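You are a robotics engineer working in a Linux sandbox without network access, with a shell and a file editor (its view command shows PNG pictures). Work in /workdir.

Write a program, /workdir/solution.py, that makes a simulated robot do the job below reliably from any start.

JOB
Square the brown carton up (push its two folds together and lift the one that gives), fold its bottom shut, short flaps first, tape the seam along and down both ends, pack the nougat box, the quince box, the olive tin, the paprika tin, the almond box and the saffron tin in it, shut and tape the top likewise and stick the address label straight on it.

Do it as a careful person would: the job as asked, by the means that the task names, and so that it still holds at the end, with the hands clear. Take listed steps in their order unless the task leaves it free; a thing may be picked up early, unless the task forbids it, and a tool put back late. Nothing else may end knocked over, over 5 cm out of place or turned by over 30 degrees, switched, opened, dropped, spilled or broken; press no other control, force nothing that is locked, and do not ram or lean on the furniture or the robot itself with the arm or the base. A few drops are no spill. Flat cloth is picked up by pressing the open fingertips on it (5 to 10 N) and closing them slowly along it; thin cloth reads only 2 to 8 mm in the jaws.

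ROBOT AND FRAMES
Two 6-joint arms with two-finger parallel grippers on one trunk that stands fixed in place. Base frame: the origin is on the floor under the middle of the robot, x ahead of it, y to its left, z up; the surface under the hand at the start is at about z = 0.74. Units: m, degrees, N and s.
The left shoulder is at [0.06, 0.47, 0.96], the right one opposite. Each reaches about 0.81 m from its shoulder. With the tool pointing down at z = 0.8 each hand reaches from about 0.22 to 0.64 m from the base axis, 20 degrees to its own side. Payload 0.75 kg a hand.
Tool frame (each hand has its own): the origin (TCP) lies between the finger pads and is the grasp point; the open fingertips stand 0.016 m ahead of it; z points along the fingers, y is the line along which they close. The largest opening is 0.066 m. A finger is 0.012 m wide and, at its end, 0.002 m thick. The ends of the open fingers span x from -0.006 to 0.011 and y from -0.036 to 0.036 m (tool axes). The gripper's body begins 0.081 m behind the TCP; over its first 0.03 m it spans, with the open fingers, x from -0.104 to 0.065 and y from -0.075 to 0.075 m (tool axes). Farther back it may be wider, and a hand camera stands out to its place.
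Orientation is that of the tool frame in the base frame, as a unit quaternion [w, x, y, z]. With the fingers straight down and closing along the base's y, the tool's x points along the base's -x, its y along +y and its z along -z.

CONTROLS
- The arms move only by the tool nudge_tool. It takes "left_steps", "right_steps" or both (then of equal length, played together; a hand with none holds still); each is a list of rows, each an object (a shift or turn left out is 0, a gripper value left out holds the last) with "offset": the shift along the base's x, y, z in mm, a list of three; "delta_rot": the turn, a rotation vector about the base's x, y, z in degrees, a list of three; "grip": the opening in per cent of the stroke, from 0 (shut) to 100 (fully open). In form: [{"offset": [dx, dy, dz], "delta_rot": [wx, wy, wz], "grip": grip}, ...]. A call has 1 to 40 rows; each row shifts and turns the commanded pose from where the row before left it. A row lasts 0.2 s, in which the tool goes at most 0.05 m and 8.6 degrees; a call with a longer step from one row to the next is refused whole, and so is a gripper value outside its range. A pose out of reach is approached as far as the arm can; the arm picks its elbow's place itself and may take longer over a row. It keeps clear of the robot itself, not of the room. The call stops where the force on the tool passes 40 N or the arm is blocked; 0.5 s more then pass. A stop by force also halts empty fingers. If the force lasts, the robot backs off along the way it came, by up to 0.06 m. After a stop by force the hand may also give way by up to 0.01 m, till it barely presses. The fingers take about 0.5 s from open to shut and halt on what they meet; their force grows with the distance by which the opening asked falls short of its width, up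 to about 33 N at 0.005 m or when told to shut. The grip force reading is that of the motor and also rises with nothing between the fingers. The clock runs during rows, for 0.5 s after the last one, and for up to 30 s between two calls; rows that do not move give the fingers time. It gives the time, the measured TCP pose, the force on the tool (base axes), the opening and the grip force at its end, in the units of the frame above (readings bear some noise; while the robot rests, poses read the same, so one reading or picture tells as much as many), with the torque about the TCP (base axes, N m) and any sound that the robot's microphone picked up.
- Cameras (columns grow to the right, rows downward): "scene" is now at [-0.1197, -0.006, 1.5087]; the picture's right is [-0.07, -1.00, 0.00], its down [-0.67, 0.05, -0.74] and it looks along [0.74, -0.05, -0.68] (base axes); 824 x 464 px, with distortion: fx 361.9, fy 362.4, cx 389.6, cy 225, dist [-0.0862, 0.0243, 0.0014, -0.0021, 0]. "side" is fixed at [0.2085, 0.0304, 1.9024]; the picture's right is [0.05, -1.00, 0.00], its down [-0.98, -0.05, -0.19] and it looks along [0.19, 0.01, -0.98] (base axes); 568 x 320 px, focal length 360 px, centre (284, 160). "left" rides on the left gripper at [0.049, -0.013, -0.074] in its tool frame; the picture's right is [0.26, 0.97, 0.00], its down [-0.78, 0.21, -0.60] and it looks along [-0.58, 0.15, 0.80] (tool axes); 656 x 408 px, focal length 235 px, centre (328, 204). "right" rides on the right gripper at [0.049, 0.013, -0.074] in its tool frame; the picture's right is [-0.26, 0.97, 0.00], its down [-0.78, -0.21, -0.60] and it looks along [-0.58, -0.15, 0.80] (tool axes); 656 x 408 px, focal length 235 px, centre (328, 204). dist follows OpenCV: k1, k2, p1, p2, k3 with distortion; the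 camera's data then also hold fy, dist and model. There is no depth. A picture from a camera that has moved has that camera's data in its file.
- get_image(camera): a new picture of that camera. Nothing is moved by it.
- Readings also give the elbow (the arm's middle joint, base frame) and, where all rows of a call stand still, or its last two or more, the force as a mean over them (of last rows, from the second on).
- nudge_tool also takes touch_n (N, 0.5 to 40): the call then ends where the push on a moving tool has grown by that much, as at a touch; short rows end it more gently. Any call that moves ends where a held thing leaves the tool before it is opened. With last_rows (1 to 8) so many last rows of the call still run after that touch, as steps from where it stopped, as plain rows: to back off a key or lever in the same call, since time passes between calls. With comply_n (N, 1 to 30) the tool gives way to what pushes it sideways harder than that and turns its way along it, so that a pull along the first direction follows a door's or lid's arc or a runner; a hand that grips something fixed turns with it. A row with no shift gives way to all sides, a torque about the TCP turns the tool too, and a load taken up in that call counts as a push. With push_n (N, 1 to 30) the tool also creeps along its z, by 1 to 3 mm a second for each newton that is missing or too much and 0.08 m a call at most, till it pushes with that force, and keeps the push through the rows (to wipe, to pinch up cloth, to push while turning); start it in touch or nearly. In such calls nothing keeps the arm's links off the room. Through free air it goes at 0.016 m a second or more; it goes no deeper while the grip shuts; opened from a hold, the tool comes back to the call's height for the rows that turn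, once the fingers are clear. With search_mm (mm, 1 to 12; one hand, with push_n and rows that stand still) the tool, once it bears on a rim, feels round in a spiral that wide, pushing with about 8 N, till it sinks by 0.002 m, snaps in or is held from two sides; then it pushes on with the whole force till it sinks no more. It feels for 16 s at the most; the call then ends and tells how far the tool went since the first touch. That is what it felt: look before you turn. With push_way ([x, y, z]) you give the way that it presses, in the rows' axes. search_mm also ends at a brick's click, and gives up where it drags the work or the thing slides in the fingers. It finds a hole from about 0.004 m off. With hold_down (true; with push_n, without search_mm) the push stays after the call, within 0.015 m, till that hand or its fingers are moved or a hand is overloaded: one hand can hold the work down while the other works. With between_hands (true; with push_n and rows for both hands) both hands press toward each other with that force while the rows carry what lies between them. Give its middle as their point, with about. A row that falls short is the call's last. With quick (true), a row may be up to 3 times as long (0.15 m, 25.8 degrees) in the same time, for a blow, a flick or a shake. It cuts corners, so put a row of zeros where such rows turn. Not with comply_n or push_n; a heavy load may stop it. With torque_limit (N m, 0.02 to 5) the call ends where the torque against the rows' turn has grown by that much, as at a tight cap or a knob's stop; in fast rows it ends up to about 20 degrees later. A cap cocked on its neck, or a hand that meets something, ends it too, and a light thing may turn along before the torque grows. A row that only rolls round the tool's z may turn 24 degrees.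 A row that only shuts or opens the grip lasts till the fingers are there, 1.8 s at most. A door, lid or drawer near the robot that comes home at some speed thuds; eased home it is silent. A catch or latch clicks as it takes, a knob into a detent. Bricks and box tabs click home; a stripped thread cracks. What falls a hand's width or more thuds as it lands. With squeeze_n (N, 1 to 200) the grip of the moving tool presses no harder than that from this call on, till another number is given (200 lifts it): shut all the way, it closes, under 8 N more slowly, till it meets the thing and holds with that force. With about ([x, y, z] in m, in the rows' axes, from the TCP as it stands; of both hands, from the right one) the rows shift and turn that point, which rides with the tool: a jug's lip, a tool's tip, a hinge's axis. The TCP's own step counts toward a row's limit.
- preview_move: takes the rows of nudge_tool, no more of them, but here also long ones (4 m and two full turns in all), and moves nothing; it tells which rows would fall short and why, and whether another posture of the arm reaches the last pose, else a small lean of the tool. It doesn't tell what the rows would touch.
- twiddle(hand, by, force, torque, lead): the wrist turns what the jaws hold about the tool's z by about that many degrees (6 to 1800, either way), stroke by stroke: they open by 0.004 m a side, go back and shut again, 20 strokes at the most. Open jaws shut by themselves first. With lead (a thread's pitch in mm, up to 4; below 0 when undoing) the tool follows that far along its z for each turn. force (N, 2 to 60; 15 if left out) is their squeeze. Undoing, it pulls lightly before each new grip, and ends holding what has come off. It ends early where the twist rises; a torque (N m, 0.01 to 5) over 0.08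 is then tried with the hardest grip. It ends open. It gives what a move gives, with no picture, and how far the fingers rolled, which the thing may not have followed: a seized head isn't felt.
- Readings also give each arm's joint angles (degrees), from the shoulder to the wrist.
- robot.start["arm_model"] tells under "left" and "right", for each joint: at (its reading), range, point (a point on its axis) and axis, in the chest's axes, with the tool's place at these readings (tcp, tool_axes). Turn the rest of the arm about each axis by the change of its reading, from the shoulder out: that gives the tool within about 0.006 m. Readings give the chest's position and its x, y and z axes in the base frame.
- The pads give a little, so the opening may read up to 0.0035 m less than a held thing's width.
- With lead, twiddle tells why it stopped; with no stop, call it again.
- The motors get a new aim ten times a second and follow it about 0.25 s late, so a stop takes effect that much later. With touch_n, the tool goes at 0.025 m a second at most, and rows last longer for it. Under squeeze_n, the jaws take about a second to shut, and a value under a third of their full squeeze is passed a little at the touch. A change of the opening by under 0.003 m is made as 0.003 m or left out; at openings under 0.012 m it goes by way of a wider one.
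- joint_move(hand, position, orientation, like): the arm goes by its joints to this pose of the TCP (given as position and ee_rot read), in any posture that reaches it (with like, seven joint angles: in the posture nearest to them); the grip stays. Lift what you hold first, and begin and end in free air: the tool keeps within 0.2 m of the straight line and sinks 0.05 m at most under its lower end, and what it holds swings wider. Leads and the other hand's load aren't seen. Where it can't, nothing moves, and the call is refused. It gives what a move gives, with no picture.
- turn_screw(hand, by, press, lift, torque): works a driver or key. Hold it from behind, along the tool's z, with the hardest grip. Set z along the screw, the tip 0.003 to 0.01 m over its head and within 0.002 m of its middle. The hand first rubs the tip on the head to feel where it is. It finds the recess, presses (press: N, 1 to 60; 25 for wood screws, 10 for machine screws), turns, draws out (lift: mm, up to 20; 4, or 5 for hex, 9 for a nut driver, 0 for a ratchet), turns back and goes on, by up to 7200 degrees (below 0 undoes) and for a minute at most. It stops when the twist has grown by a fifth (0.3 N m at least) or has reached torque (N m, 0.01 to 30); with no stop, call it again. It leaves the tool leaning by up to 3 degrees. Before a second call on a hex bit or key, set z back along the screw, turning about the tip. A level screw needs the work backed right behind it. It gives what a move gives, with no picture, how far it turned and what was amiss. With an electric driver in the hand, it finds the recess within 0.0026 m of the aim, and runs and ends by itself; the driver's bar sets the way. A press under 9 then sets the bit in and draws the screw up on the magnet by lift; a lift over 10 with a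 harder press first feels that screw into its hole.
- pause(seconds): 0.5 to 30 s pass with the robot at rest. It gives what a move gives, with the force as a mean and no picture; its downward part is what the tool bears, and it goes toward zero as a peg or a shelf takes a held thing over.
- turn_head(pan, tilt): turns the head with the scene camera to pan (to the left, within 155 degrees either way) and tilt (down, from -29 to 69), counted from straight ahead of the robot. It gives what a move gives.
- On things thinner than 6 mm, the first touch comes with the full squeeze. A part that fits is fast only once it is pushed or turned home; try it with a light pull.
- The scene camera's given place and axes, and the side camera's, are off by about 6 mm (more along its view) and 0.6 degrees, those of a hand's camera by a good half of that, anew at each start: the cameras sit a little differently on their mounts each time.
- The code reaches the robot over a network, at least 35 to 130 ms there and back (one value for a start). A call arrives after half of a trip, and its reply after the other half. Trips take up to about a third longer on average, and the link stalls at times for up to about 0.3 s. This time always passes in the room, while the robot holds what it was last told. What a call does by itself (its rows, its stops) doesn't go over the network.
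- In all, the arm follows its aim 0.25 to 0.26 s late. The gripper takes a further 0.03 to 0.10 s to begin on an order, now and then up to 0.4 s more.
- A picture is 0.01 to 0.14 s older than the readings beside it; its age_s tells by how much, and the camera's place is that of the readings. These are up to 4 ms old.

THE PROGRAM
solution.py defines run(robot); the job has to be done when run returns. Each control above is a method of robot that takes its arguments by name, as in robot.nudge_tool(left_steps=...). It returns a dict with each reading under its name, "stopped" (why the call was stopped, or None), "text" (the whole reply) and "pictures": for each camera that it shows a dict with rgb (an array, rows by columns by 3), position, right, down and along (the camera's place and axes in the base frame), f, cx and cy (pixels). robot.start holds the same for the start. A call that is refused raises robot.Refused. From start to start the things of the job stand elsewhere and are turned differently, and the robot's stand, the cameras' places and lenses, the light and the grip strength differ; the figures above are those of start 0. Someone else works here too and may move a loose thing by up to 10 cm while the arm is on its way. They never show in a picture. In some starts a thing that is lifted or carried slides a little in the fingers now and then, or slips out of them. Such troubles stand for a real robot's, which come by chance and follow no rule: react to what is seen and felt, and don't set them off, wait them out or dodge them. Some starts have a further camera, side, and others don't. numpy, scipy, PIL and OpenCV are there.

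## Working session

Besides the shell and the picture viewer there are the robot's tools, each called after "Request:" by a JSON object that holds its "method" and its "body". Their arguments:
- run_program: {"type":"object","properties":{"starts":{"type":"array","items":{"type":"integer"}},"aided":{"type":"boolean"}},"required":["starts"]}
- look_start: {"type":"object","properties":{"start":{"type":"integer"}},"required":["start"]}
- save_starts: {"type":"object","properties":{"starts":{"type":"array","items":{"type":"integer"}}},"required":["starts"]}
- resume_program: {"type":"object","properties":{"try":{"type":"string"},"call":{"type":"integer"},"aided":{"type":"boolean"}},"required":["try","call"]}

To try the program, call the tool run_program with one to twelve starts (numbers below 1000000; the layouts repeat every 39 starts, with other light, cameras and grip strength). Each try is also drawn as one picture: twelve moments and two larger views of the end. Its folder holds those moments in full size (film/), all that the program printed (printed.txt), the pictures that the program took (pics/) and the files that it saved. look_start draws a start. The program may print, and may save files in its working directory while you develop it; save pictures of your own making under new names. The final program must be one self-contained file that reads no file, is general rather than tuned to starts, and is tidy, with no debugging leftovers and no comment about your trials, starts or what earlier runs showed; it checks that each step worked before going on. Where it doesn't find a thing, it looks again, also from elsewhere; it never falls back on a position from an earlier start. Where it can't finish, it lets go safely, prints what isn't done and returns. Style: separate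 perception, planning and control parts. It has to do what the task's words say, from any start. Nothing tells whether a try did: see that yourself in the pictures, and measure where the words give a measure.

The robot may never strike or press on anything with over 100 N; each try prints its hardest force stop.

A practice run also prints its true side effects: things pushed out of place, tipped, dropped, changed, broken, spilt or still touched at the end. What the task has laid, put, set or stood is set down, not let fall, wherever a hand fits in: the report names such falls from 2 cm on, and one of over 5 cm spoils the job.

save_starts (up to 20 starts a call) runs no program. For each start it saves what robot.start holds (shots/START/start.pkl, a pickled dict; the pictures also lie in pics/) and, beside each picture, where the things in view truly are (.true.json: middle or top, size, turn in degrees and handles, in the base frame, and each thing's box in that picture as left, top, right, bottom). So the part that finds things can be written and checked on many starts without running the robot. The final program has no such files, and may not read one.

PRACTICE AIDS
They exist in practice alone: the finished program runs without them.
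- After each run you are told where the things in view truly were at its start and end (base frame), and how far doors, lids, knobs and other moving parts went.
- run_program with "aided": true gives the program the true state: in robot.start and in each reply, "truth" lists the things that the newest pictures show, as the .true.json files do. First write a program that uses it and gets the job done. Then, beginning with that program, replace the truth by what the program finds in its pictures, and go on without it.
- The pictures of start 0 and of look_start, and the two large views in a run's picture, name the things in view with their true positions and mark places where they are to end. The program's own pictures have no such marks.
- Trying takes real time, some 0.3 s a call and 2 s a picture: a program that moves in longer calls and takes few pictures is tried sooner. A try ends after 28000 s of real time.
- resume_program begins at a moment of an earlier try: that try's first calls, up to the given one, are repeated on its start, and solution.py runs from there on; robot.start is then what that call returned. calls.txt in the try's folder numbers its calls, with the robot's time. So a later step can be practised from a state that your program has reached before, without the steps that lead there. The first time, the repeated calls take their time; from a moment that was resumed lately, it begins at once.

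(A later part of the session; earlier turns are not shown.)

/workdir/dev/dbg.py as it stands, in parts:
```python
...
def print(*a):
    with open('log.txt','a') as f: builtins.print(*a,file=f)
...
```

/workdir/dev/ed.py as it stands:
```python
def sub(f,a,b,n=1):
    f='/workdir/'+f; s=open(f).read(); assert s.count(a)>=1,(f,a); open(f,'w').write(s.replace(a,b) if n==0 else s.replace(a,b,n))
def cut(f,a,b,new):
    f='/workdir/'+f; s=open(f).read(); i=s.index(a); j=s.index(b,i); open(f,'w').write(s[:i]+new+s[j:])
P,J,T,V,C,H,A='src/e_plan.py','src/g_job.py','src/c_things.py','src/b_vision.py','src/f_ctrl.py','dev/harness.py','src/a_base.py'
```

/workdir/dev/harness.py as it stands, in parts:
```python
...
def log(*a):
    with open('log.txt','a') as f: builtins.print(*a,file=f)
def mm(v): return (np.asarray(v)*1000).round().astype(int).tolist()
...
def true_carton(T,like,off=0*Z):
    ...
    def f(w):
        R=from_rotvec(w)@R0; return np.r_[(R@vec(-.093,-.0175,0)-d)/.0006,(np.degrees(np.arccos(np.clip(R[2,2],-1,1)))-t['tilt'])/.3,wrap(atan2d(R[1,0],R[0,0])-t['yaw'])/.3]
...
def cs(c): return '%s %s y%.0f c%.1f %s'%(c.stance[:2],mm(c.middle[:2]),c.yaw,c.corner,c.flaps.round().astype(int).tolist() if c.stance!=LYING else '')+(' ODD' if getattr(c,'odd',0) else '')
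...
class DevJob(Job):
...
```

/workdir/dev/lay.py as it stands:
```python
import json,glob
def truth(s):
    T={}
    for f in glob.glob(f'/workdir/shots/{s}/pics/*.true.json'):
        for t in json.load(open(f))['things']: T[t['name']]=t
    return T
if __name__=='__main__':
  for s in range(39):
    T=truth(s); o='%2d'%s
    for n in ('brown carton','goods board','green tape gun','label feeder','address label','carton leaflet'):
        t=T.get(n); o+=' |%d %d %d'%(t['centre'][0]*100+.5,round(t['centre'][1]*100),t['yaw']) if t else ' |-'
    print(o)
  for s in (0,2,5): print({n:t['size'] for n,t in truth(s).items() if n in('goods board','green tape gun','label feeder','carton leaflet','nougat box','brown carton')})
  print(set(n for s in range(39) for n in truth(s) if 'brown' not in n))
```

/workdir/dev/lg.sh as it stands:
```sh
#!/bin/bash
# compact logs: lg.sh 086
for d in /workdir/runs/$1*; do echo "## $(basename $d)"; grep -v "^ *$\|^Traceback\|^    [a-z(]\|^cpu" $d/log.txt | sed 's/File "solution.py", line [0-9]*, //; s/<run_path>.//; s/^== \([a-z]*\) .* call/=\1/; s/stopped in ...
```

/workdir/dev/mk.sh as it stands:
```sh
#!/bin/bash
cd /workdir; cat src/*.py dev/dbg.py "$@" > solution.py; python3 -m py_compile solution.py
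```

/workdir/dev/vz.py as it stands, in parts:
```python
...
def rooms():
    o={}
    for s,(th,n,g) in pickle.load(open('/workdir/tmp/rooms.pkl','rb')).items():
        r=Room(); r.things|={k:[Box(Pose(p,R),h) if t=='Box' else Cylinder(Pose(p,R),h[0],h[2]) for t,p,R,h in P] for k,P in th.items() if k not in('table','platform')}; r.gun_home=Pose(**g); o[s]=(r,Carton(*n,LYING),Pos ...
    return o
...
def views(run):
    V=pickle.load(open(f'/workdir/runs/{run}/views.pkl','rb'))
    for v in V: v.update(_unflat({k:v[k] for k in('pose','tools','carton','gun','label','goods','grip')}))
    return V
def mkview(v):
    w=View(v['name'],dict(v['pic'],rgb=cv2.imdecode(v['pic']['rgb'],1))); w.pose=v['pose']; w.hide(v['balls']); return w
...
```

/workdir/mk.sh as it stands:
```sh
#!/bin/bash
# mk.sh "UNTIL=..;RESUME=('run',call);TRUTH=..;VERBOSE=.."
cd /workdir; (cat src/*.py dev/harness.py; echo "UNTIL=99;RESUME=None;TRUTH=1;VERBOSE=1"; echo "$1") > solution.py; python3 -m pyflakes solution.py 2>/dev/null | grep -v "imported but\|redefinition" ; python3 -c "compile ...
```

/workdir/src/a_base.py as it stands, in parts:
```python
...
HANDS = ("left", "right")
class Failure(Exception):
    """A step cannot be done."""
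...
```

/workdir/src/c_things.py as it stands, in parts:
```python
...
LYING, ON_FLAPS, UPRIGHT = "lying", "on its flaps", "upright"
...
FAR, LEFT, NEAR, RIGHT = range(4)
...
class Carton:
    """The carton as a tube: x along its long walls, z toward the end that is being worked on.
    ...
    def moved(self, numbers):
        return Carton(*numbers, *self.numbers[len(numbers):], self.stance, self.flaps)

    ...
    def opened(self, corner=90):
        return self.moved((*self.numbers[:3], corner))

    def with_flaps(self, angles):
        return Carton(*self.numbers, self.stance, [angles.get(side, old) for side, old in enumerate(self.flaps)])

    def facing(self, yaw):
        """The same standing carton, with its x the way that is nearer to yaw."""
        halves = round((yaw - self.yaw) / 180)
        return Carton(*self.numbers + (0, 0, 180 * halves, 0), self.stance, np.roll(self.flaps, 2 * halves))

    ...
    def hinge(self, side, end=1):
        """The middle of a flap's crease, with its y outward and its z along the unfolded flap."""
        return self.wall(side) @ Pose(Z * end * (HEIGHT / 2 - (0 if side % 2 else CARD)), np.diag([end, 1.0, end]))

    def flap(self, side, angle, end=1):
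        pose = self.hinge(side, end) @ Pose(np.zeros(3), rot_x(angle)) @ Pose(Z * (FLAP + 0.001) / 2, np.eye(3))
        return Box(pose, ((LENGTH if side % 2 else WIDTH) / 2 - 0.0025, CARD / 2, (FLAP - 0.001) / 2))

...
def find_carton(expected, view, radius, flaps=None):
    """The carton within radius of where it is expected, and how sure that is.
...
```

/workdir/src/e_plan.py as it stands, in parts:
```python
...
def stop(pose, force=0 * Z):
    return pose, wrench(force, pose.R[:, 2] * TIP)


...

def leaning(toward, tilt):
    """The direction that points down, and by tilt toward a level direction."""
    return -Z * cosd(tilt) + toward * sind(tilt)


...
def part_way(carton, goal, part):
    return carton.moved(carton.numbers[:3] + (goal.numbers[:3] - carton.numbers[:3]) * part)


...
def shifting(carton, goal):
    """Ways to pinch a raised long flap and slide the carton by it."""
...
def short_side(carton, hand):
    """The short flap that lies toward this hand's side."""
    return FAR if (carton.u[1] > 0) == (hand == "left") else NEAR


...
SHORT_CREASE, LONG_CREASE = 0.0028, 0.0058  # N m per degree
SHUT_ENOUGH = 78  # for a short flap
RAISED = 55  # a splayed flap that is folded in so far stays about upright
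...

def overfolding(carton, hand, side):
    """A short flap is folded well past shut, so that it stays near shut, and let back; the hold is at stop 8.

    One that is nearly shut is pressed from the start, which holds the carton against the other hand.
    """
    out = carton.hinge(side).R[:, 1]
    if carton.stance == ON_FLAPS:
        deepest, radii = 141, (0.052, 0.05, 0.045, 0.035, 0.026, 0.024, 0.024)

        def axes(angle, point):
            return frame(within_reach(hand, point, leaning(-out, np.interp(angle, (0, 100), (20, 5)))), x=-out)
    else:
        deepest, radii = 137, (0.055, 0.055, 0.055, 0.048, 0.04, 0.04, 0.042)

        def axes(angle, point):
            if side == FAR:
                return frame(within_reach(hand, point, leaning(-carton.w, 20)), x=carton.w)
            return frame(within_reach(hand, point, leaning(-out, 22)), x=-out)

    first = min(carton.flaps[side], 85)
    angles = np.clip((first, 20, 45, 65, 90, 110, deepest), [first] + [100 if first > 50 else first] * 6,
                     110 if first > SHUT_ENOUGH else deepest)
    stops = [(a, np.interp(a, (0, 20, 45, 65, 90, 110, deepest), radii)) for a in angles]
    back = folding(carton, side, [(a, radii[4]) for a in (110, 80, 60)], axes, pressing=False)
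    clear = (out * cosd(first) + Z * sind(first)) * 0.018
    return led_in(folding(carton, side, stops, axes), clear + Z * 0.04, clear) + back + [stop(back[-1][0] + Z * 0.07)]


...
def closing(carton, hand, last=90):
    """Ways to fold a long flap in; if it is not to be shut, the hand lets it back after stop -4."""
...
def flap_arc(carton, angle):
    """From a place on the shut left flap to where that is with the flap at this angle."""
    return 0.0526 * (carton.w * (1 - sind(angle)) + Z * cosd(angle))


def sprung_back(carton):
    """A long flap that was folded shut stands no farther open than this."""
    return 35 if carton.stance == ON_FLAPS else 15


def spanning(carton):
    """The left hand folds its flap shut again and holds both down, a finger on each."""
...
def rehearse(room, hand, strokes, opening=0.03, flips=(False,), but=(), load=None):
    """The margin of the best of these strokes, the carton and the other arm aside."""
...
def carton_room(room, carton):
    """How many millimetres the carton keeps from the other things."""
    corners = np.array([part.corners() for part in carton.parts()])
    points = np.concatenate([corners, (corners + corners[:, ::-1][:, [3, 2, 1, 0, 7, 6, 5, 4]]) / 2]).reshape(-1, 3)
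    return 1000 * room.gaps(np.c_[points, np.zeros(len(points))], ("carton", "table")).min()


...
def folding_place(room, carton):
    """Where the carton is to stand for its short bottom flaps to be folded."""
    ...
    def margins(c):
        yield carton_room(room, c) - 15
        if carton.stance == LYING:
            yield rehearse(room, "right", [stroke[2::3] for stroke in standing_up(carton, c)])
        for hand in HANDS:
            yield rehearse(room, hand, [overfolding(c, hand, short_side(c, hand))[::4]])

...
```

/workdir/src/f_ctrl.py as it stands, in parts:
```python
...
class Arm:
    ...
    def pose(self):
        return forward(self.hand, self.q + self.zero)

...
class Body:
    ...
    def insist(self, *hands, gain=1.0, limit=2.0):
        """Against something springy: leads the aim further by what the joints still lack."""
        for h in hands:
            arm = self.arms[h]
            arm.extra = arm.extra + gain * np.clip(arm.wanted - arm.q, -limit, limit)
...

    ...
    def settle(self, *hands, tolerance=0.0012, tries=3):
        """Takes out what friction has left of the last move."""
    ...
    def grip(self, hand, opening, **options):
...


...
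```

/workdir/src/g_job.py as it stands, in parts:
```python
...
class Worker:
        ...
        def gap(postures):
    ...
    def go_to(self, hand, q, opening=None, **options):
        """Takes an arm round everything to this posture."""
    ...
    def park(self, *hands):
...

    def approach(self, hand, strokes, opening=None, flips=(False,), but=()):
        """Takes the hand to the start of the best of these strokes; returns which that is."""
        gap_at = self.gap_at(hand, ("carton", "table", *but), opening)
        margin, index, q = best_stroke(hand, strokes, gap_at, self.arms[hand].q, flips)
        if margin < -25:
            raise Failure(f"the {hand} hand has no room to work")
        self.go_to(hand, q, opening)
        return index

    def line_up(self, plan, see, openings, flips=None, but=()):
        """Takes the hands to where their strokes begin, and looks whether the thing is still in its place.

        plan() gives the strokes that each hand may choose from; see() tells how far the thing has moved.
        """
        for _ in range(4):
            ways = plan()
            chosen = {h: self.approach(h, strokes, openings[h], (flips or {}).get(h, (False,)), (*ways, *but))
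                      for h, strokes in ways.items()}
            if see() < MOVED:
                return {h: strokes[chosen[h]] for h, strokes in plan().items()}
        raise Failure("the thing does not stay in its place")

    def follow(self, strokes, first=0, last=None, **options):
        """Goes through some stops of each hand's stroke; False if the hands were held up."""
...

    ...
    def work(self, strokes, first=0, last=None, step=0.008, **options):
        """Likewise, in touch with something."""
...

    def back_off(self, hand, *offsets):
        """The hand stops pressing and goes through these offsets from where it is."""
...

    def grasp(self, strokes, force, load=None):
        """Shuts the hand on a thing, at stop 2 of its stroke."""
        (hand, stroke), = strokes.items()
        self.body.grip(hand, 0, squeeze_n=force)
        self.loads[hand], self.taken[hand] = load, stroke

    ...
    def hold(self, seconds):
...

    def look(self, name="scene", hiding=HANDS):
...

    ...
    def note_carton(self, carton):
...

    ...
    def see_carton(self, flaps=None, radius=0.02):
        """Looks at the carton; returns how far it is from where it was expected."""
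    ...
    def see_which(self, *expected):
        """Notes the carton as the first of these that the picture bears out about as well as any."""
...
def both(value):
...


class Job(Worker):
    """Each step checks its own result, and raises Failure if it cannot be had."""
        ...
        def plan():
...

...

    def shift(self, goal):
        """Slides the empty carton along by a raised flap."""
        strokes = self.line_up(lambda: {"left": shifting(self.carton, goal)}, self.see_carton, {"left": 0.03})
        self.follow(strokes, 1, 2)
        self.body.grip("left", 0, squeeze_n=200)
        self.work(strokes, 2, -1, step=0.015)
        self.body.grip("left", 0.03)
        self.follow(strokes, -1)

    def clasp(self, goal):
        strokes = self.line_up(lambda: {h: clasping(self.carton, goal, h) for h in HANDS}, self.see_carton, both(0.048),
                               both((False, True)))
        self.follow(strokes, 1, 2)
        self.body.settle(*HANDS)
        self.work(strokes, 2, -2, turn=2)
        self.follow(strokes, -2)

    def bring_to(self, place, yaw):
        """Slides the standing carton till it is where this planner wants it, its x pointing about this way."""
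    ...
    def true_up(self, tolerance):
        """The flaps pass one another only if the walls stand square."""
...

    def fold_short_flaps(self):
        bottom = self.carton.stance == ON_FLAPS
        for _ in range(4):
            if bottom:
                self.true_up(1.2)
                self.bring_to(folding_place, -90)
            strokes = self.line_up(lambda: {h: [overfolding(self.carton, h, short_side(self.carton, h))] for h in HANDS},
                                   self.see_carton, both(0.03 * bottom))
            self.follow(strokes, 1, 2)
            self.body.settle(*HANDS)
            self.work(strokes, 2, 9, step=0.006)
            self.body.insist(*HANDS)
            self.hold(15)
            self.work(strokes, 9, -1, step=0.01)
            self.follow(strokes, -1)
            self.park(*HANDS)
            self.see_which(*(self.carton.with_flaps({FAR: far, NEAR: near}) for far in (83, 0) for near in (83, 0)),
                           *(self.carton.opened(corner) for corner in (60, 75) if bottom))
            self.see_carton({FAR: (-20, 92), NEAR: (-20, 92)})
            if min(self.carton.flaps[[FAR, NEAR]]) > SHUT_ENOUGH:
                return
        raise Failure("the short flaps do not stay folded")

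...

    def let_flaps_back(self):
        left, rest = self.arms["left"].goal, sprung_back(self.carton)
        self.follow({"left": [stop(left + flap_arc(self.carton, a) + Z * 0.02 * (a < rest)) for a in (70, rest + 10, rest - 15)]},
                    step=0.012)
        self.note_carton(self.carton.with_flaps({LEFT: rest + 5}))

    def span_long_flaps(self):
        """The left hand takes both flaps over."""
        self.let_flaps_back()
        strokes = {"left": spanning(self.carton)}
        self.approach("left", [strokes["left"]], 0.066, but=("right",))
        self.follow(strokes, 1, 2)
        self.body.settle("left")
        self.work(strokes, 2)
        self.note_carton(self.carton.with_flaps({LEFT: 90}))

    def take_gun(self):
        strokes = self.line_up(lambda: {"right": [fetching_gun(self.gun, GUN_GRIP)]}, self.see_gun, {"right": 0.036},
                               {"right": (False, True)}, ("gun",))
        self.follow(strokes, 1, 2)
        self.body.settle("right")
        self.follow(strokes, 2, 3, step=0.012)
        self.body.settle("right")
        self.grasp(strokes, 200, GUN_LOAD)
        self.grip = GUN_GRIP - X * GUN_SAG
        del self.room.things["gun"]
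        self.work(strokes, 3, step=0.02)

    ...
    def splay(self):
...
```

```bash
cd /workdir && export PYTHONPATH=dev:tmp:$PYTHONPATH && python3 - <<'E'
from ed import *
sub(J,'''"""Takes the hand to the start of the best of these strokes; returns which that is."""''','''"""Takes the hand to the start of the best of these strokes, and returns that."""''')
sub(J,'''        self.go_to(hand, q, opening)
        return index
''','''        self.go_to(hand, q, opening)
        return strokes[index]
''')
sub(J,'''return {h: strokes[chosen[h]] for h, strokes in plan().items()}''','''return {h: most_like(chosen[h], strokes) for h, strokes in plan().items()}''')
sub(P,'''def leaning(toward, tilt):''','''def most_like(stroke, strokes):
    return min(strokes, key=lambda other: sum(np.dot(stroke[i][0].gap(other[i][0]), (500, 1)) for i in (0, -1)))


def leaning(toward, tilt):''')
sub(P,'''def overfolding(carton, hand, side):''','''def overfolding(carton, hand, side, more=0):''')
sub(P,'''        deepest, radii = 141, (0.052, 0.05, 0.045, 0.035, 0.026, 0.024, 0.024)
''','''        deepest, radii = 141 + more, (0.052, 0.05, 0.045, 0.035, 0.026, 0.024, 0.024 - 0.0002 * max(more, 0))
''')
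sub(P,'''deepest, radii = 137, (''','''deepest, radii = 137 + more, (''')
sub(P,'''[first] + [100 if first > 50 else first] * 6,
                     110 if first > SHUT_ENOUGH else deepest)''','''[first] + [100 if first > 50 else first] * 6, deepest)''')
E
cat > dev/extra.py <<'E'
def _f(s):
    s.true_up(1.2); s.bring_to(folding_place,-90)
    for k,(secs) in enumerate(((15,),(15,),(15,30))):
        low=min((FAR,NEAR),key=lambda i:s.carton.flaps[i]); more={FAR:0,NEAR:0}
        if k==1: more={low:5,2-low:-10}
        if k==2: more={FAR:0,NEAR:0}
        strokes = s.line_up(lambda: {h: [overfolding(s.carton, h, short_side(s.carton, h),more[short_side(s.carton, h)])] for h in HANDS}, s.see_carton, both(0.03))
        s.follow(strokes, 1, 2); s.body.settle(*HANDS); s.work(strokes, 2, 9, step=0.006); s.body.insist(*HANDS)
        for t in secs: Job.hold(s,t)
        s.look(); c=true_carton(s.seen,s.carton,s.off)
        log(k,more,'held',c and cs(c),c and mm((c.middle-s.carton.middle)@np.c_[c.u,c.w]),*[(mm(s.arms[h].shortfall),s.arms[h].force.round().astype(int).tolist()) for h in HANDS])
        s.work(strokes, 9, -1, step=0.01); s.follow(strokes, -1); s.park(*HANDS)
        s.see_which(*(s.carton.with_flaps({FAR: far, NEAR: near}) for far in (83, 0) for near in (83, 0)))
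        s.see_carton({FAR: (-20, 92), NEAR: (-20, 92)}); c=true_carton(s.seen,s.carton,s.off); log('   ->',cs(c),'est',s.carton.flaps[[0,2]].round())
    raise SystemError
DevJob.fold_short_flaps=_f
DevJob.let_go=lambda s:0
E
./mk.sh "UNTIL=4;RESUME=[('101_start105',84),('101_start107',81),('101_start112',120),('101_start106',84)];TRUTH=0;VERBOSE=0
$(cat dev/extra.py)"; ls runs | tail -14
```

```text
099_start95
100_start96
101_start102
101_start103
101_start104
101_start105
101_start106
101_start107
101_start108
101_start109
101_start110
101_start111
101_start112
101_start113
```

Request:
{"method": "resume_program", "body": {"try": "101_start105", "call": 84, "aided": true}}

```text
start 105: the program ran to its end; ended at 369 s after 68 calls; force stops 0; side effects: none; picture: runs/102_start105/film.png
truly, at the start (base frame, m): brown carton middle [0.45, 0.071, 0.742], turned -116.0 degrees; nougat box middle [0.587, 0.325, 0.762], turned -128.0 degrees; brown carton inside top [0.412, 0.089, 0.813], turned -116.0 degrees; quince box middle [0.556, 0.415, 0.767], turned -128.0 degrees; olive tin middle [0.492, 0.334, 0.765], turned -128.0 degrees; paprika tin middle [0.499, 0.473, 0.77], turned -128.0 degrees; almond box middle [0.429, 0.383, 0.768], turned -128.0 degrees; saffron tin middle [0.414, 0.467, 0.762], turned -128.0 degrees; address label middle [0.504, -0.504, 0.815], turned -96.0 degrees; brown carton back bottom flap middle [0.313, -0.019, 0.751], turned to 0.0 degrees (shut 90.0, open 0.0); brown carton back wall middle [0.389, -0.055, 0.751], turned to 178.0 degrees (shut 90.0, open 0.0); brown carton front bottom flap middle [0.374, 0.107, 0.742], turned to 0.0 degrees (shut 90.0, open 0.0); brown carton left bottom flap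 middle [0.393, 0.137, 0.748], turned to 0.0 degrees (shut 90.0, open 0.0); brown carton back top flap middle [0.464, -0.092, 0.751], turned to 0.0 degrees (shut 90.0, open 0.0); brown carton left wall middle [0.465, 0.102, 0.748], turned to 2.0 degrees (shut 90.0, open 0.0); brown carton front top flap middle [0.525, 0.034, 0.742], turned to 0.0 degrees (shut 90.0, open 0.0)
truly, at the end (base frame, m): brown carton middle [0.32, -0.007, 0.859], turned -88.0 degrees; nougat box middle [0.587, 0.325, 0.762], turned -128.0 degrees; brown carton inside top [0.392, -0.004, 0.901], turned -88.0 degrees; quince box middle [0.556, 0.415, 0.767], turned -128.0 degrees; olive tin middle [0.492, 0.334, 0.765], turned -128.0 degrees; paprika tin middle [0.499, 0.473, 0.77], turned -128.0 degrees; almond box middle [0.429, 0.383, 0.768], turned -128.0 degrees; saffron tin middle [0.414, 0.467, 0.762], turned -128.0 degrees; address label middle [0.504, -0.504, 0.815], turned -96.0 degrees; label feeder middle [0.541, -0.508, 0.777], turned -96.0 degrees; goods board middle [0.508, 0.387, 0.745], turned -128.0 degrees; green tape gun middle [0.459, -0.314, 0.769], turned 14.0 degrees; brown carton left wall middle [0.388, 0.103, 0.859], turned to 90.3 degrees (shut 90.0, open 0.0); brown carton right wall middle [0.397, -0.11, 0.859], turned to 90.3 degrees (shut 90.0, open 0.0); brown carton left bottom flap middle [0.389, 0.068, 0.907], turned to 83.5 degrees (shut 90.0, open 0.0); brown carton right bottom flap middle [0.395, -0.075, 0.906], turned to 86.3 degrees (shut 90.0, open 0.0)
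truly, parts that move: brown carton back bottom flap turns from 90 (shut) to 0 (open) degrees: 0 at the start, -9.2 to 0.5 on the way, -0.2 at the end; brown carton back wall turns from 90 (shut) to 0 (open) degrees: 178 at the start, 45 to 178 on the way, 89.7 at the end; brown carton front bottom flap turns from 90 (shut) to 0 (open) degrees: 0 at the start, 0 to 0.5 on the way, 0.3 at the end; brown carton left bottom flap turns from 90 (shut) to 0 (open) degrees: 0 at the start, 0 to 138.2 on the way, 83.5 at the end; brown carton back top flap turns from 90 (shut) to 0 (open) degrees: 0 at the start, -0.1 to 0.2 on the way, 0.2 at the end; brown carton left wall turns from 90 (shut) to 0 (open) degrees: 2 at the start, 2 to 135 on the way, 90.3 at the end; brown carton front top flap turns from 90 (shut) to 0 (open) degrees: 0 at the start, 0 to 1.4 on the way, 1.4 at the end; brown carton left top flap turns from 90 (shut) to 0 (open) degrees: 0 at the start, 0 to 0 on the way, 0 at the end
```

Request:
{"method": "resume_program", "body": {"try": "101_start107", "call": 81, "aided": true}}

```text
start 107: the program ran to its end; ended at 380 s after 68 calls; force stops 0; side effects: none; picture: runs/103_start107/film.png
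truly, at the start (base frame, m): brown carton middle [0.427, 0.145, 0.742], turned -120.0 degrees; nougat box middle [0.623, 0.414, 0.762], turned -105.0 degrees; brown carton inside top [0.391, 0.166, 0.813], turned -120.0 degrees; quince box middle [0.559, 0.485, 0.767], turned -105.0 degrees; olive tin middle [0.532, 0.385, 0.765], turned -105.0 degrees; paprika tin middle [0.484, 0.515, 0.77], turned -105.0 degrees; almond box middle [0.455, 0.405, 0.768], turned -105.0 degrees; saffron tin middle [0.407, 0.477, 0.762], turned -105.0 degrees; address label middle [0.448, -0.465, 0.815], turned -58.0 degrees; brown carton back bottom flap middle [0.285, 0.065, 0.751], turned to 0.0 degrees (shut 90.0, open 0.0); brown carton back wall middle [0.358, 0.023, 0.751], turned to 178.0 degrees (shut 90.0, open 0.0); brown carton back top flap middle [0.431, -0.018, 0.751], turned to 0.0 degrees (shut 90.0, open 0.0); brown carton front bottom flap middle [0.354, 0.186, 0.742], turned to 0.0 degrees (shut 90.0, open 0.0); brown carton left bottom flap middle [0.375, 0.215, 0.748], turned to 0.0 degrees (shut 90.0, open 0.0); brown carton left wall middle [0.445, 0.175, 0.748], turned to 2.0 degrees (shut 90.0, open 0.0); brown carton front top flap middle [0.5, 0.103, 0.742], turned to 0.0 degrees (shut 90.0, open 0.0)
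truly, at the end (base frame, m): brown carton middle [0.329, -0.003, 0.859], turned -87.0 degrees; nougat box middle [0.623, 0.414, 0.762], turned -105.0 degrees; brown carton inside top [0.401, 0.0, 0.901], turned -87.0 degrees; quince box middle [0.559, 0.485, 0.767], turned -105.0 degrees; olive tin middle [0.532, 0.385, 0.765], turned -105.0 degrees; paprika tin middle [0.484, 0.515, 0.77], turned -105.0 degrees; almond box middle [0.455, 0.405, 0.768], turned -105.0 degrees; saffron tin middle [0.407, 0.477, 0.762], turned -105.0 degrees; address label middle [0.448, -0.465, 0.815], turned -58.0 degrees; label feeder middle [0.48, -0.445, 0.777], turned -58.0 degrees; goods board middle [0.526, 0.44, 0.745], turned -105.0 degrees; green tape gun middle [0.43, -0.269, 0.769], turned -3.0 degrees; brown carton left wall middle [0.396, 0.107, 0.859], turned to 90.1 degrees (shut 90.0, open 0.0); brown carton left bottom flap middle [0.398, 0.072, 0.906], turned to 85.5 degrees (shut 90.0, open 0.0); brown carton right wall middle [0.406, -0.106, 0.859], turned to 90.1 degrees (shut 90.0, open 0.0); brown carton right bottom flap middle [0.404, -0.071, 0.907], turned to 84.7 degrees (shut 90.0, open 0.0)
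truly, parts that move: brown carton back bottom flap turns from 90 (shut) to 0 (open) degrees: 0 at the start, -9.7 to 0.7 on the way, 0.1 at the end; brown carton back wall turns from 90 (shut) to 0 (open) degrees: 178 at the start, 45 to 178 on the way, 89.9 at the end; brown carton back top flap turns from 90 (shut) to 0 (open) degrees: 0 at the start, 0 to 0.1 on the way, 0.1 at the end; brown carton front bottom flap turns from 90 (shut) to 0 (open) degrees: 0 at the start, 0 to 0.4 on the way, 0.4 at the end; brown carton left bottom flap turns from 90 (shut) to 0 (open) degrees: 0 at the start, 0 to 141.4 on the way, 85.5 at the end; brown carton left wall turns from 90 (shut) to 0 (open) degrees: 2 at the start, 2 to 135 on the way, 90.1 at the end; brown carton front top flap turns from 90 (shut) to 0 (open) degrees: 0 at the start, 0 to 1.4 on the way, 1.4 at the end; brown carton left top flap turns from 90 (shut) to 0 (open) degrees: 0 at the start, 0 to 0 on the way, -0 at the end
```

```bash
cd /workdir && dev/lg.sh 102 200; dev/lg.sh 103 200
```

```text
## 102_start105
=folding 84 t180 
0 {0: 0, 2: 0} held on [395, 1] y-88 c90.4 [139, 0, 138, 0] [-1, -4] ([0, -1, 0], [1, -8, 10]) ([1, 0, 2], [0, 8, 8])
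   -> on [395, 1] y-88 c90.4 [84, 4, 83, -3] est [86. 86.]
1 {0: 5, 2: -10} held on [395, 1] y-88 c90.3 [143, 0, 136, 0] [0, -2] ([1, -1, 3], [0, -4, 5]) ([0, 1, 1], [0, 7, 7])
   -> on [395, 1] y-88 c90.3 [86, 4, 83, -3] est [90. 86.]
2 {0: 0, 2: 0} held on [395, 1] y-88 c90.3 [140, 0, 138, 0] [0, -2] ([-1, 0, 0], [1, -7, 8]) ([0, 1, 1], [-1, 5, 8])
   -> on [395, 1] y-88 c90.3 [86, 4, 84, -3] est [86. 86.]
  in run
  in shut_bottom
  in _f
SystemError

## 103_start107
=folding 81 t188 
0 {0: 0, 2: 0} held on [391, 3] y-87 c90.5 [140, 1, 129, 0] [-1, -8] ([2, 2, 1], [2, -10, 8]) ([0, 1, 2], [-1, 7, 7])
   -> on [392, 5] y-87 c90.1 [85, 2, 78, 0] est [84. 81.]
1 {2: 5, 0: -10} held on [391, 5] y-87 c90.2 [137, 0, 141, 0] [1, -4] ([0, -1, 1], [0, -6, 7]) ([0, 3, 5], [-2, 2, 4])
   -> on [392, 6] y-87 c90.1 [85, 1, 86, 0] est [84. 87.]
2 {0: 0, 2: 0} held on [391, 6] y-87 c90.1 [139, 0, 137, 0] [0, -4] ([0, 0, 2], [2, -8, 9]) ([-1, 1, 2], [-1, 4, 8])
   -> on [391, 5] y-87 c90.1 [85, 1, 86, 0] est [85. 87.]
  in run
  in shut_bottom
  in _f
SystemError
```

```bash
cd /workdir && export PYTHONPATH=dev:tmp:$PYTHONPATH OMP_NUM_THREADS=1 && cat dev/vz.py | head -60 && cat > tmp/j1.py <<'E'
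from vz import *
for r,n0,n in (('101_start105',129,145),('101_start107',126,142),('101_start112',197,212)):
    V=views(r); v0=[v for v in V if v['n']<=n0+3 and v['name']=='scene'][-1]; v=[v for v in V if v['n']==n][0]
    e=v0['carton']; view=mkview(v); t=true_carton(v['T'],e,v['off']); print(r,'exp',cs(e),'true',cs(t))
    G=[e.with_flaps({LEFT:a,RIGHT:b}) for a in (40,0) for b in (40,0)]
    for radius in (0.04,0.15):
        found=[find_carton(g,view,radius) for g in G]; print(radius,[(cs(c),round(b,2)) for c,b in found])
        if max(b for c,b in found)>.75: break
    c=max(found,key=lambda f:f[1])[0]
    c,b=find_carton(c,view,.02,{LEFT:(-20,90),RIGHT:(-20,90),FAR:(50,92),NEAR:(50,92)}); print('  ',cs(c),b)
E
python3 tmp/j1.py
```

```text
"""offline helpers: from vz import *"""
import sys,glob,json,pickle,time
sys.path.insert(0,'/workdir/dev')
exec(''.join(open(f).read() for f in sorted(glob.glob('/workdir/src/[a-g]*.py'))))
from lay import truth
np.set_printoptions(precision=1,suppress=True,linewidth=200)
def mm(v): return (np.asarray(v)*1000).round().astype(int).tolist()
def load(f):
    p=json.load(open(f[:-4]+'.json')); p['rgb']=cv2.imread(f)[...,::-1]; return p
def draw(view,things,box=None,k=2,size=None,reach=0,tint=None):
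    im=np.uint8(np.clip(view.rgb*215*(.6+.4*view.clear[...,None]),0,255))[...,::-1]; O=[Outline(p,view) for p in things]
    if box is None:
        uv=np.concatenate([o.uv for o in O]+[np.zeros((0,2))]); uv=uv if len(uv) else np.array([[0,0],[600,400.]]); c=(uv.min(0)+uv.max(0))/2; r=(uv.max(0)-uv.min(0))/2+8
        s=np.array(size or (2*r*k)); r=s/2*max(2*r/s); box=np.r_[c-r,c+r]
    box=np.array(box,float); k=size[0]/(box[2]-box[0]) if size else k; size=size or tuple(int(x) for x in (box[2:]-box[:2])*k)
    im=cv2.warpAffine(np.ascontiguousarray(im),np.array([[k,0,-k*box[0]],[0,k,-k*box[1]]]),size,flags=cv2.INTER_CUBIC)
    for o in O:
        for u,r in zip(o.uv,o.rim): cv2.circle(im,tuple(((u-box[:2])*k).round().astype(int).tolist()),1,(255,0,255) if r else (255,255,0),-1)
    return im
def montage(ims,cols,out='/workdir/tmp/a.png',names=()):
    for im,n in zip(ims,names): cv2.putText(im,str(n),(3,14),0,.5,(0,0,255),1)
    ims=ims+[ims[0]*0]*(-len(ims)%cols); cv2.imwrite(out,np.vstack([np.hstack(ims[i:i+cols]) for i in range(0,len(ims),cols)]))
def shot(s,cam):
    st=pickle.load(open(f'/workdir/shots/{s}/start.pkl','rb')); v=View(cam,st['pictures'][cam])
    v.hide(np.concatenate([arm_balls(h,np.delete(st[h+'_joint angles'],2),.066) for h in HANDS])); return v
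def survey(run):
    V,T,ml,mr=pickle.load(open(f'/workdir/runs/{run}/views.pkl','rb')); s=int(run.split('start')[1])
    E=Eyes(pickle.load(open(f'/workdir/shots/{s%39}/start.pkl','rb'))); E.mounts={'left':Pose(**ml),'right':Pose(**mr)}
    for v in V: v['pic']['rgb']=cv2.imdecode(v['pic']['rgb'],1)
    def mk(i): v=V[i]; return E.view(v['name'],v['pic'],v['q'],np.concatenate([arm_balls(h,v['q'][h]+E.zero(h),.066) for h in HANDS]))
    return E,V,T,mk
RUNS=['071_start%d'%s for s in (17,3,35,2,14)]
def free_sizes():
    i0=Outline.__init__
    def init(s,parts,*a,**k): i0(s,parts,*a,**k); s.h0=np.array([p.half for p in parts])+1e-9
    def misses(s,parts,pose=None):
        A,P,H=[np.array(x) for x in zip(*[(p.pose.R,p.pose.p,p.half+1e-9) for p in parts])]
        return ((s.view.project(P[s.index]+np.einsum("nij,nj->ni",A[s.index],s.local*(H/s.h0)[s.index]),pose)-s.uv)*s.normal).sum(1)-s.offset
    Outline.__init__,Outline.misses=init,misses
def rooms():
    o={}
    for s,(th,n,g) in pickle.load(open('/workdir/tmp/rooms.pkl','rb')).items():
        r=Room(); r.things|={k:[Box(Pose(p,R),h) if t=='Box' else Cylinder(Pose(p,R),h[0],h[2]) for t,p,R,h in P] for k,P in th.items() if k not in('table','platform')}; r.gun_home=Pose(**g); o[s]=(r,Carton(*n,LYING),Pose(**g))
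    return o
exec(open('/workdir/dev/harness.py').read().split('class Spy')[0].replace("def log(","def _log("))
def views(run):
    V=pickle.load(open(f'/workdir/runs/{run}/views.pkl','rb'))
    for v in V: v.update(_unflat({k:v[k] for k in('pose','tools','carton','gun','label','goods','grip')}))
    return V
def mkview(v):
    w=View(v['name'],dict(v['pic'],rgb=cv2.imdecode(v['pic']['rgb'],1))); w.pose=v['pose']; w.hide(v['balls']); return w
def snap(run,n): return _unflat(pickle.load(open(f'/workdir/runs/{run}/snaps.pkl','rb'))[n])
101_start105 exp on [353, -59] y32 c90.6 [79, -3, 88, 3] true on [394, -79] y54 c87.7 [79, -3, 86, 4]
0.04 [('on [393, -79] y55 c88.8 [79, 40, 88, 40]', np.float64(0.59)), ('on [392, -78] y54 c89.0 [79, 40, 88, 2]', np.float64(0.79)), ('on [394, -79] y54 c88.8 [78, 1, 88, 40]', np.float64(0.65)), ('on [393, -78] y54 c88.9 [79, 1, 88, 2]', np.float64(0.86))]
   on [392, -79] y54 c88.5 [75, 2, 83, 4] 0.8646616541353384
101_start107 exp on [353, -54] y33 c90.6 [78, -1, 83, 1] true on [341, -65] y37 c92.3 [78, -1, 88, 0]
0.04 [('on [343, -67] y37 c92.5 [79, 41, 83, 38]', np.float64(0.55)), ('on [342, -66] y37 c93.1 [79, 41, 83, 1]', np.float64(0.72)), ('on [343, -67] y37 c92.4 [79, 0, 83, 39]', np.float64(0.42)), ('on [342, -66] y37 c92.8 [79, 0, 83, 1]', np.float64(0.57))]
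0.15 [('on [343, -67] y37 c92.5 [79, 41, 83, 38]', np.float64(0.55)), ('on [342, -66] y37 c93.1 [79, 41, 83, 1]', np.float64(0.72)), ('on [343, -67] y37 c92.4 [79, 0, 83, 39]', np.float64(0.42)), ('on [342, -66] y37 c92.8 [79, 0, 83, 1]', np.float64(0.57))]
   on [343, -66] y37 c92.5 [81, 50, 87, 2] 0.7482993197278912
101_start112 exp on [357, -49] y34 c89.4 [87, -4, 79, 4] true on [383, -100] y49 c89.2 [87, -4, 78, 1]
0.04 [('on [382, -101] y49 c89.5 [86, 40, 79, 40]', np.float64(0.65)), ('on [382, -100] y49 c89.6 [86, 40, 79, 2]', np.float64(0.78)), ('on [383, -101] y50 c89.3 [86, 4, 79, 40]', np.float64(0.69)), ('on [382, -101] y49 c89.6 [86, 5, 79, 2]', np.float64(0.86))]
   on [381, -101] y49 c89.8 [82, 7, 77, 2] 0.8595505617977528
```

```bash
cd /workdir && export PYTHONPATH=dev:tmp:$PYTHONPATH OMP_NUM_THREADS=1 && cat > tmp/j2.py <<'E'
from vz import *
R=rooms(); rng=np.random.default_rng(0)
for k in range(24):
    room=R[int(rng.integers(39))][0]
    c=Carton(rng.uniform(.33,.42),rng.uniform(-.12,.0),rng.uniform(20,60),90,ON_FLAPS,[80,2,84,[2,40][k%3==2]])
    if carton_room(room,c)<5: continue
    c=c.facing(-90); goal=c.moved(folding_place(room,c).numbers[:3]); t0=time.time()
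    print(cs(c),'->',cs(goal)[:18],[round(rehearse(room,h,shifting(c,goal))) for h in HANDS],[round(rehearse(room,h,shifting(c,part_way(c,goal,.5)))) for h in HANDS],'%.1fs'%(time.time()-t0))
E
python3 tmp/j2.py
```

```text
on [354, -115] y-159 c90.0 [84, 2, 80, 2] -> on [390, 0] y-90 c [-99, 41] [-99, 15] 0.1s
on [403, -10] y-136 c90.0 [84, 2, 80, 2] -> on [390, 0] y-90 c [20, 27] [20, 27] 0.1s
on [379, -8] y-127 c90.0 [84, 40, 80, 2] -> on [390, 0] y-90 c [33, 36] [33, 36] 0.0s
on [330, -17] y-159 c90.0 [84, 2, 80, 2] -> on [390, 0] y-90 c [23, 26] [23, 26] 0.1s
on [346, -16] y-138 c90.0 [84, 2, 80, 2] -> on [390, 0] y-90 c [33, 38] [18, 38] 0.1s
on [357, -69] y-159 c90.0 [84, 40, 80, 2] -> on [390, 0] y-90 c [-99, 41] [-99, 41] 0.0s
on [390, -42] y-135 c90.0 [84, 2, 80, 2] -> on [390, 0] y-90 c [11, 41] [11, 41] 0.1s
on [389, -37] y-144 c90.0 [84, 40, 80, 2] -> on [390, 0] y-90 c [5, 34] [5, 34] 0.0s
on [342, -33] y-139 c90.0 [84, 2, 80, 2] -> on [390, 0] y-90 c [28, 41] [28, 43] 0.1s
on [374, -13] y-123 c90.0 [84, 2, 80, 2] -> on [390, 0] y-90 c [35, 40] [35, 40] 0.1s
on [362, -51] y-147 c90.0 [84, 40, 80, 2] -> on [390, 0] y-90 c [7, 41] [7, 41] 0.1s
on [360, -73] y-124 c90.0 [84, 2, 80, 2] -> on [390, 0] y-90 c [15, 41] [15, 17] 0.1s
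on [350, -45] y-157 c90.0 [84, 2, 80, 2] -> on [390, 0] y-90 c [4, 35] [11, 35] 0.1s
on [401, -91] y-125 c90.0 [84, 40, 80, 2] -> on [390, 0] y-90 c [-99, 41] [-99, 16] 0.0s
on [335, -80] y-154 c90.0 [84, 2, 80, 2] -> on [390, 0] y-90 c [-99, 41] [-99, 48] 0.1s
on [402, -92] y-158 c90.0 [84, 2, 80, 2] -> on [390, 0] y-90 c [-99, 41] [-99, 41] 0.1s
on [366, -96] y-156 c90.0 [84, 40, 80, 2] -> on [390, 0] y-90 c [-99, 41] [-99, 48] 0.0s
on [357, -39] y-152 c90.0 [84, 2, 80, 2] -> on [390, 0] y-90 c [10, 35] [12, 35] 0.1s
on [415, -76] y-156 c90.0 [84, 2, 80, 2] -> on [390, 0] y-90 c [-99, 35] [-99, 35] 0.0s
on [413, -67] y-122 c90.0 [84, 40, 80, 2] -> on [390, 0] y-90 c [-5, 41] [-5, 46] 0.0s
on [375, -69] y-135 c90.0 [84, 2, 80, 2] -> on [390, 0] y-90 c [3, 41] [3, 47] 0.1s
on [415, -65] y-130 c90.0 [84, 2, 80, 2] -> on [390, 0] y-90 c [-99, 41] [-99, 45] 0.1s
on [375, -56] y-129 c90.0 [84, 40, 80, 2] -> on [390, 0] y-90 c [16, 41] [16, 47] 0.0s
```

```bash
cd /workdir && export PYTHONPATH=dev:tmp:$PYTHONPATH OMP_NUM_THREADS=1 && python3 - <<'E'
from ed import *
sub(P,'''SHUT_ENOUGH = 78  # for a short flap''','''SHUT_ENOUGH = 82  # the long flaps jam on the edges of a short one that stands higher''')
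cut(J,'''    def shift(self, goal):''','''    def clasp(self, goal):''','''    def shift(self, goal):
        """Slides the empty carton along by a raised flap."""
        hand = max(HANDS, key=lambda h: min(rehearse(self.room, h, shifting(self.carton, goal)), 10))
        strokes = self.line_up(lambda: {hand: shifting(self.carton, goal)}, self.see_carton, {hand: 0.03})
        self.follow(strokes, 1, 2)
        self.body.grip(hand, 0, squeeze_n=200)
        self.work(strokes, 2, -1, step=0.015)
        self.body.grip(hand, 0.03)
        self.follow(strokes, -1)

''')
cut(J,'''    def fold_short_flaps(self):''','''    def let_flaps_back(self):''','''    def fold_short_flaps(self, more=0):
        """One that stays too high is folded again, that much deeper."""
        bottom = self.carton.stance == ON_FLAPS
        for more in range(more, more + 13, 4):
            if bottom:
                self.true_up(1.2)
                self.bring_to(folding_place, -90)
            strokes = self.line_up(lambda: {h: [overfolding(self.carton, h, more)] for h in HANDS}, self.see_carton,
                                   both(0.03 * bottom))
            self.follow(strokes, 1, 2)
            self.body.settle(*HANDS)
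            self.work(strokes, 2, 9, step=0.006)
            self.body.insist(*HANDS)
            self.hold(15)
            self.work(strokes, 9, -1, step=0.01)
            self.follow(strokes, -1)
            self.park(*HANDS)
            self.see_which(*(self.carton.with_flaps({FAR: far, NEAR: near}) for far in (83, 0) for near in (83, 0)),
                           *(self.carton.opened(corner) for corner in (60, 75) if bottom))
            self.see_carton({FAR: (-20, 92), NEAR: (-20, 92)})
            if min(self.carton.flaps[[FAR, NEAR]]) > SHUT_ENOUGH - more / 2:
                return
        raise Failure("the short flaps do not stay folded")

    def shut_bottom(self):
        self.fold_short_flaps()
        self.shut_long_flaps()

    def fold_long_flaps(self, last):
        """Both at once, which keeps the carton in its place, unless one is well ahead; False if they jam."""
        strokes = self.line_up(lambda: {h: closing(self.carton, h, last) for h in HANDS}, self.see_carton, both(0))
        self.follow(strokes, 1, 3)
        self.body.settle(*HANDS)
        left, right = self.carton.flaps[[LEFT, RIGHT]]
        if max(left, right) > max(25, min(left, right) + 18):
            return all(self.work({h: strokes[h]}, 3) for h in HANDS[::1 if left > right else -1])
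        return self.work(strokes, 3)

    def raise_long_flaps(self):
        for _ in range(3):
            if not self.fold_long_flaps(RAISED):
                self.withdraw(*HANDS)
            self.note_carton(self.carton.with_flaps({LEFT: 7, RIGHT: 7}))
            self.park(*HANDS)
            self.see_carton(dict.fromkeys((LEFT, RIGHT), (-90, 30)), 0.04)
            if min(self.carton.flaps[[LEFT, RIGHT]]) > -35:
                return

    def shut_long_flaps(self):
        """Leaves the left hand holding both down."""
        for _ in range(4):
            self.bring_to(taping_station, 33)
            short = self.carton.flaps[[FAR, NEAR]]
            if self.fold_long_flaps(90) and self.span_long_flaps():
                return
            self.withdraw(*HANDS)
            self.park(*HANDS)
            self.see_which(*(self.carton.with_flaps(dict(enumerate((short[0], left, short[1], right))))
                             for left in (0, 35) for right in (0, 35)))
            self.see_carton(dict.fromkeys((LEFT, RIGHT), (-20, 90)))
            if max(self.carton.flaps[[LEFT, RIGHT]]) < sprung_back(self.carton) - 10:
                self.ease_jam()
            elif self.carton.stance == ON_FLAPS:
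                self.true_up(1.6)
        raise Failure("the long flaps do not shut")

    def ease_jam(self):
        """Neither long flap got past the short ones, so these are folded flatter."""
        self.note_carton(self.carton.with_flaps(dict.fromkeys((FAR, NEAR), 78)))
        if self.carton.stance == ON_FLAPS:
            return self.fold_short_flaps(4)
        self.bring_to(packing_station, 33)
        self.splay()
        self.fold_short_flaps(4)
        self.raise_long_flaps()

''')
cut(J,'''    def let_flaps_back(self):''','''    def take_gun(self):''','''    def span_long_flaps(self):
        """The left hand lets its flap back and takes both over; returns whether it then holds them shut."""
        self.note_carton(self.carton.with_flaps(dict.fromkeys(range(4), 90)))
        left, rest = self.arms["left"].goal, sprung_back(self.carton)
        self.follow({"left": [stop(left + flap_arc(self.carton, a) + Z * 0.02 * (a < rest)) for a in (70, rest + 10, rest - 15)]},
                    step=0.012)
        self.note_carton(self.carton.with_flaps({LEFT: rest + 5}))
        strokes = {"left": spanning(self.carton)}
        self.approach("left", [strokes["left"]], 0.066, but=("right",))
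        self.follow(strokes, 1, 2)
        self.body.settle("left")
        if not self.work(strokes, 2):
            return False
        self.note_carton(self.carton.with_flaps({LEFT: 90}))
        self.back_off("right", Z * 0.05 - self.carton.w * 0.04, Z * 0.08 - self.carton.w * 0.1)
        self.see_carton()
        miss = self.arms["left"].pose.p - spanning(self.carton)[-1][0].p
        return abs(miss @ self.carton.w) < 0.012 and miss[2] < 0.006

''')
sub(J,'''    def grasp(self, strokes''','''    def withdraw(self, *hands):
        """The hands stop pressing and draw back, upward along their fingers."""
        tools = {h: self.arms[h].goal for h in hands}
        self.follow({h: [stop(tool + (Z * 0.5 - tool.R[:, 2]) * back) for back in (0, 0.05)] for h, tool in tools.items()}, step=0.012)

    def grasp(self, strokes''')
sub(P,'''def overfolding(carton, hand, side, more=0):
    """A short flap is folded well past shut, so that it stays near shut, and let back; the hold is at stop 8.

    One that is nearly shut is pressed from the start, which holds the carton against the other hand.
    """
    out = carton.hinge(side).R[:, 1]
''','''def overfolding(carton, hand, more=0):
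    """A short flap is folded well past shut, so that it stays near shut, and let back; the hold is at stop 8.

    One that is shut enough is pressed too, less deeply, which holds the carton against the other hand.
    """
    side = short_side(carton, hand)
    out, more = carton.hinge(side).R[:, 1], more if carton.flaps[side] <= SHUT_ENOUGH else -10
''')
sub(P,'overfolding(c, hand, short_side(c, hand))','overfolding(c, hand)',0)
E
grep -n "let_flaps_back\|overfolding" src/*.py; dev/lg.sh 101_start109 200 | tail -12;  dev/lg.sh 101_start113 200 | tail -12; cat tmp/c1.py
```

```text
src/e_plan.py:301:def overfolding(carton, hand, more=0):
src/e_plan.py:608:            yield rehearse(room, hand, [overfolding(c, hand)[::4]])
src/e_plan.py:664:        yield rehearse(room, hand, [overfolding(c, hand)[::4]], 0)
src/g_job.py:446:            strokes = self.line_up(lambda: {h: [overfolding(self.carton, h, more)] for h in HANDS}, self.see_carton,
  olive tin 42 !!VISION [3, 0, 0] -10 tilt 0
  paprika tin 42 !!VISION [1, -1, 0] -10 tilt 0
  almond box 42 !!VISION [3, -1, 0] -15 tilt 0
  saffron tin 42 !!VISION [2, -1, 0] -11 tilt 0
=squaring 46 t101 
  lying 74 ly [382, -15] y-100 c90.8  !!VISION ly [382, -7] y-100 c83.7 
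  in square_up
  in take_folds
  in line_up
  in approach
Failure: the left hand has no room to work

  nougat box 42 !!VISION [5, 16, 0] -33 tilt 0
  olive tin 42 !!VISION [4, 3, 0] 10 tilt 0
  paprika tin 42 !!VISION [-1, 0, 0] 7 tilt 0
  almond box 42 !!VISION [9, 6, 0] 14 tilt 0
  saffron tin 42 !!VISION [-1, 0, 0] 12 tilt 0
=squaring 67 t129 
  in square_up
  in lay_ready
  in line_up
  in approach
Failure: the right hand has no room to work

from vz import *
ims=[];N=[]
for a in sys.argv[1:]:
    r,n=a.split(':'); v=[v for v in views(r if '_' in r else '090_start'+r) if v['n']==int(n)][0]; w=mkview(v); A,K=v.get('args',((),{})); A=dict(zip(('flaps','radius'),A))|K
    c,b=find_carton(v['carton'],w,A.get('radius',.02),A.get('flaps')); t=true_carton(v['T'],c,v['off']); print(a,'exp',cs(v['carton']),'est',cs(c),'%.2f'%b,'true',t and cs(t))
    p=w.project(c.top); ims.append(draw(w,[c.parts()],np.r_[p-(90,90),p+(90,90)],size=(400,400))); N.append(a)
montage(ims,min(3,len(ims)),names=N)
```

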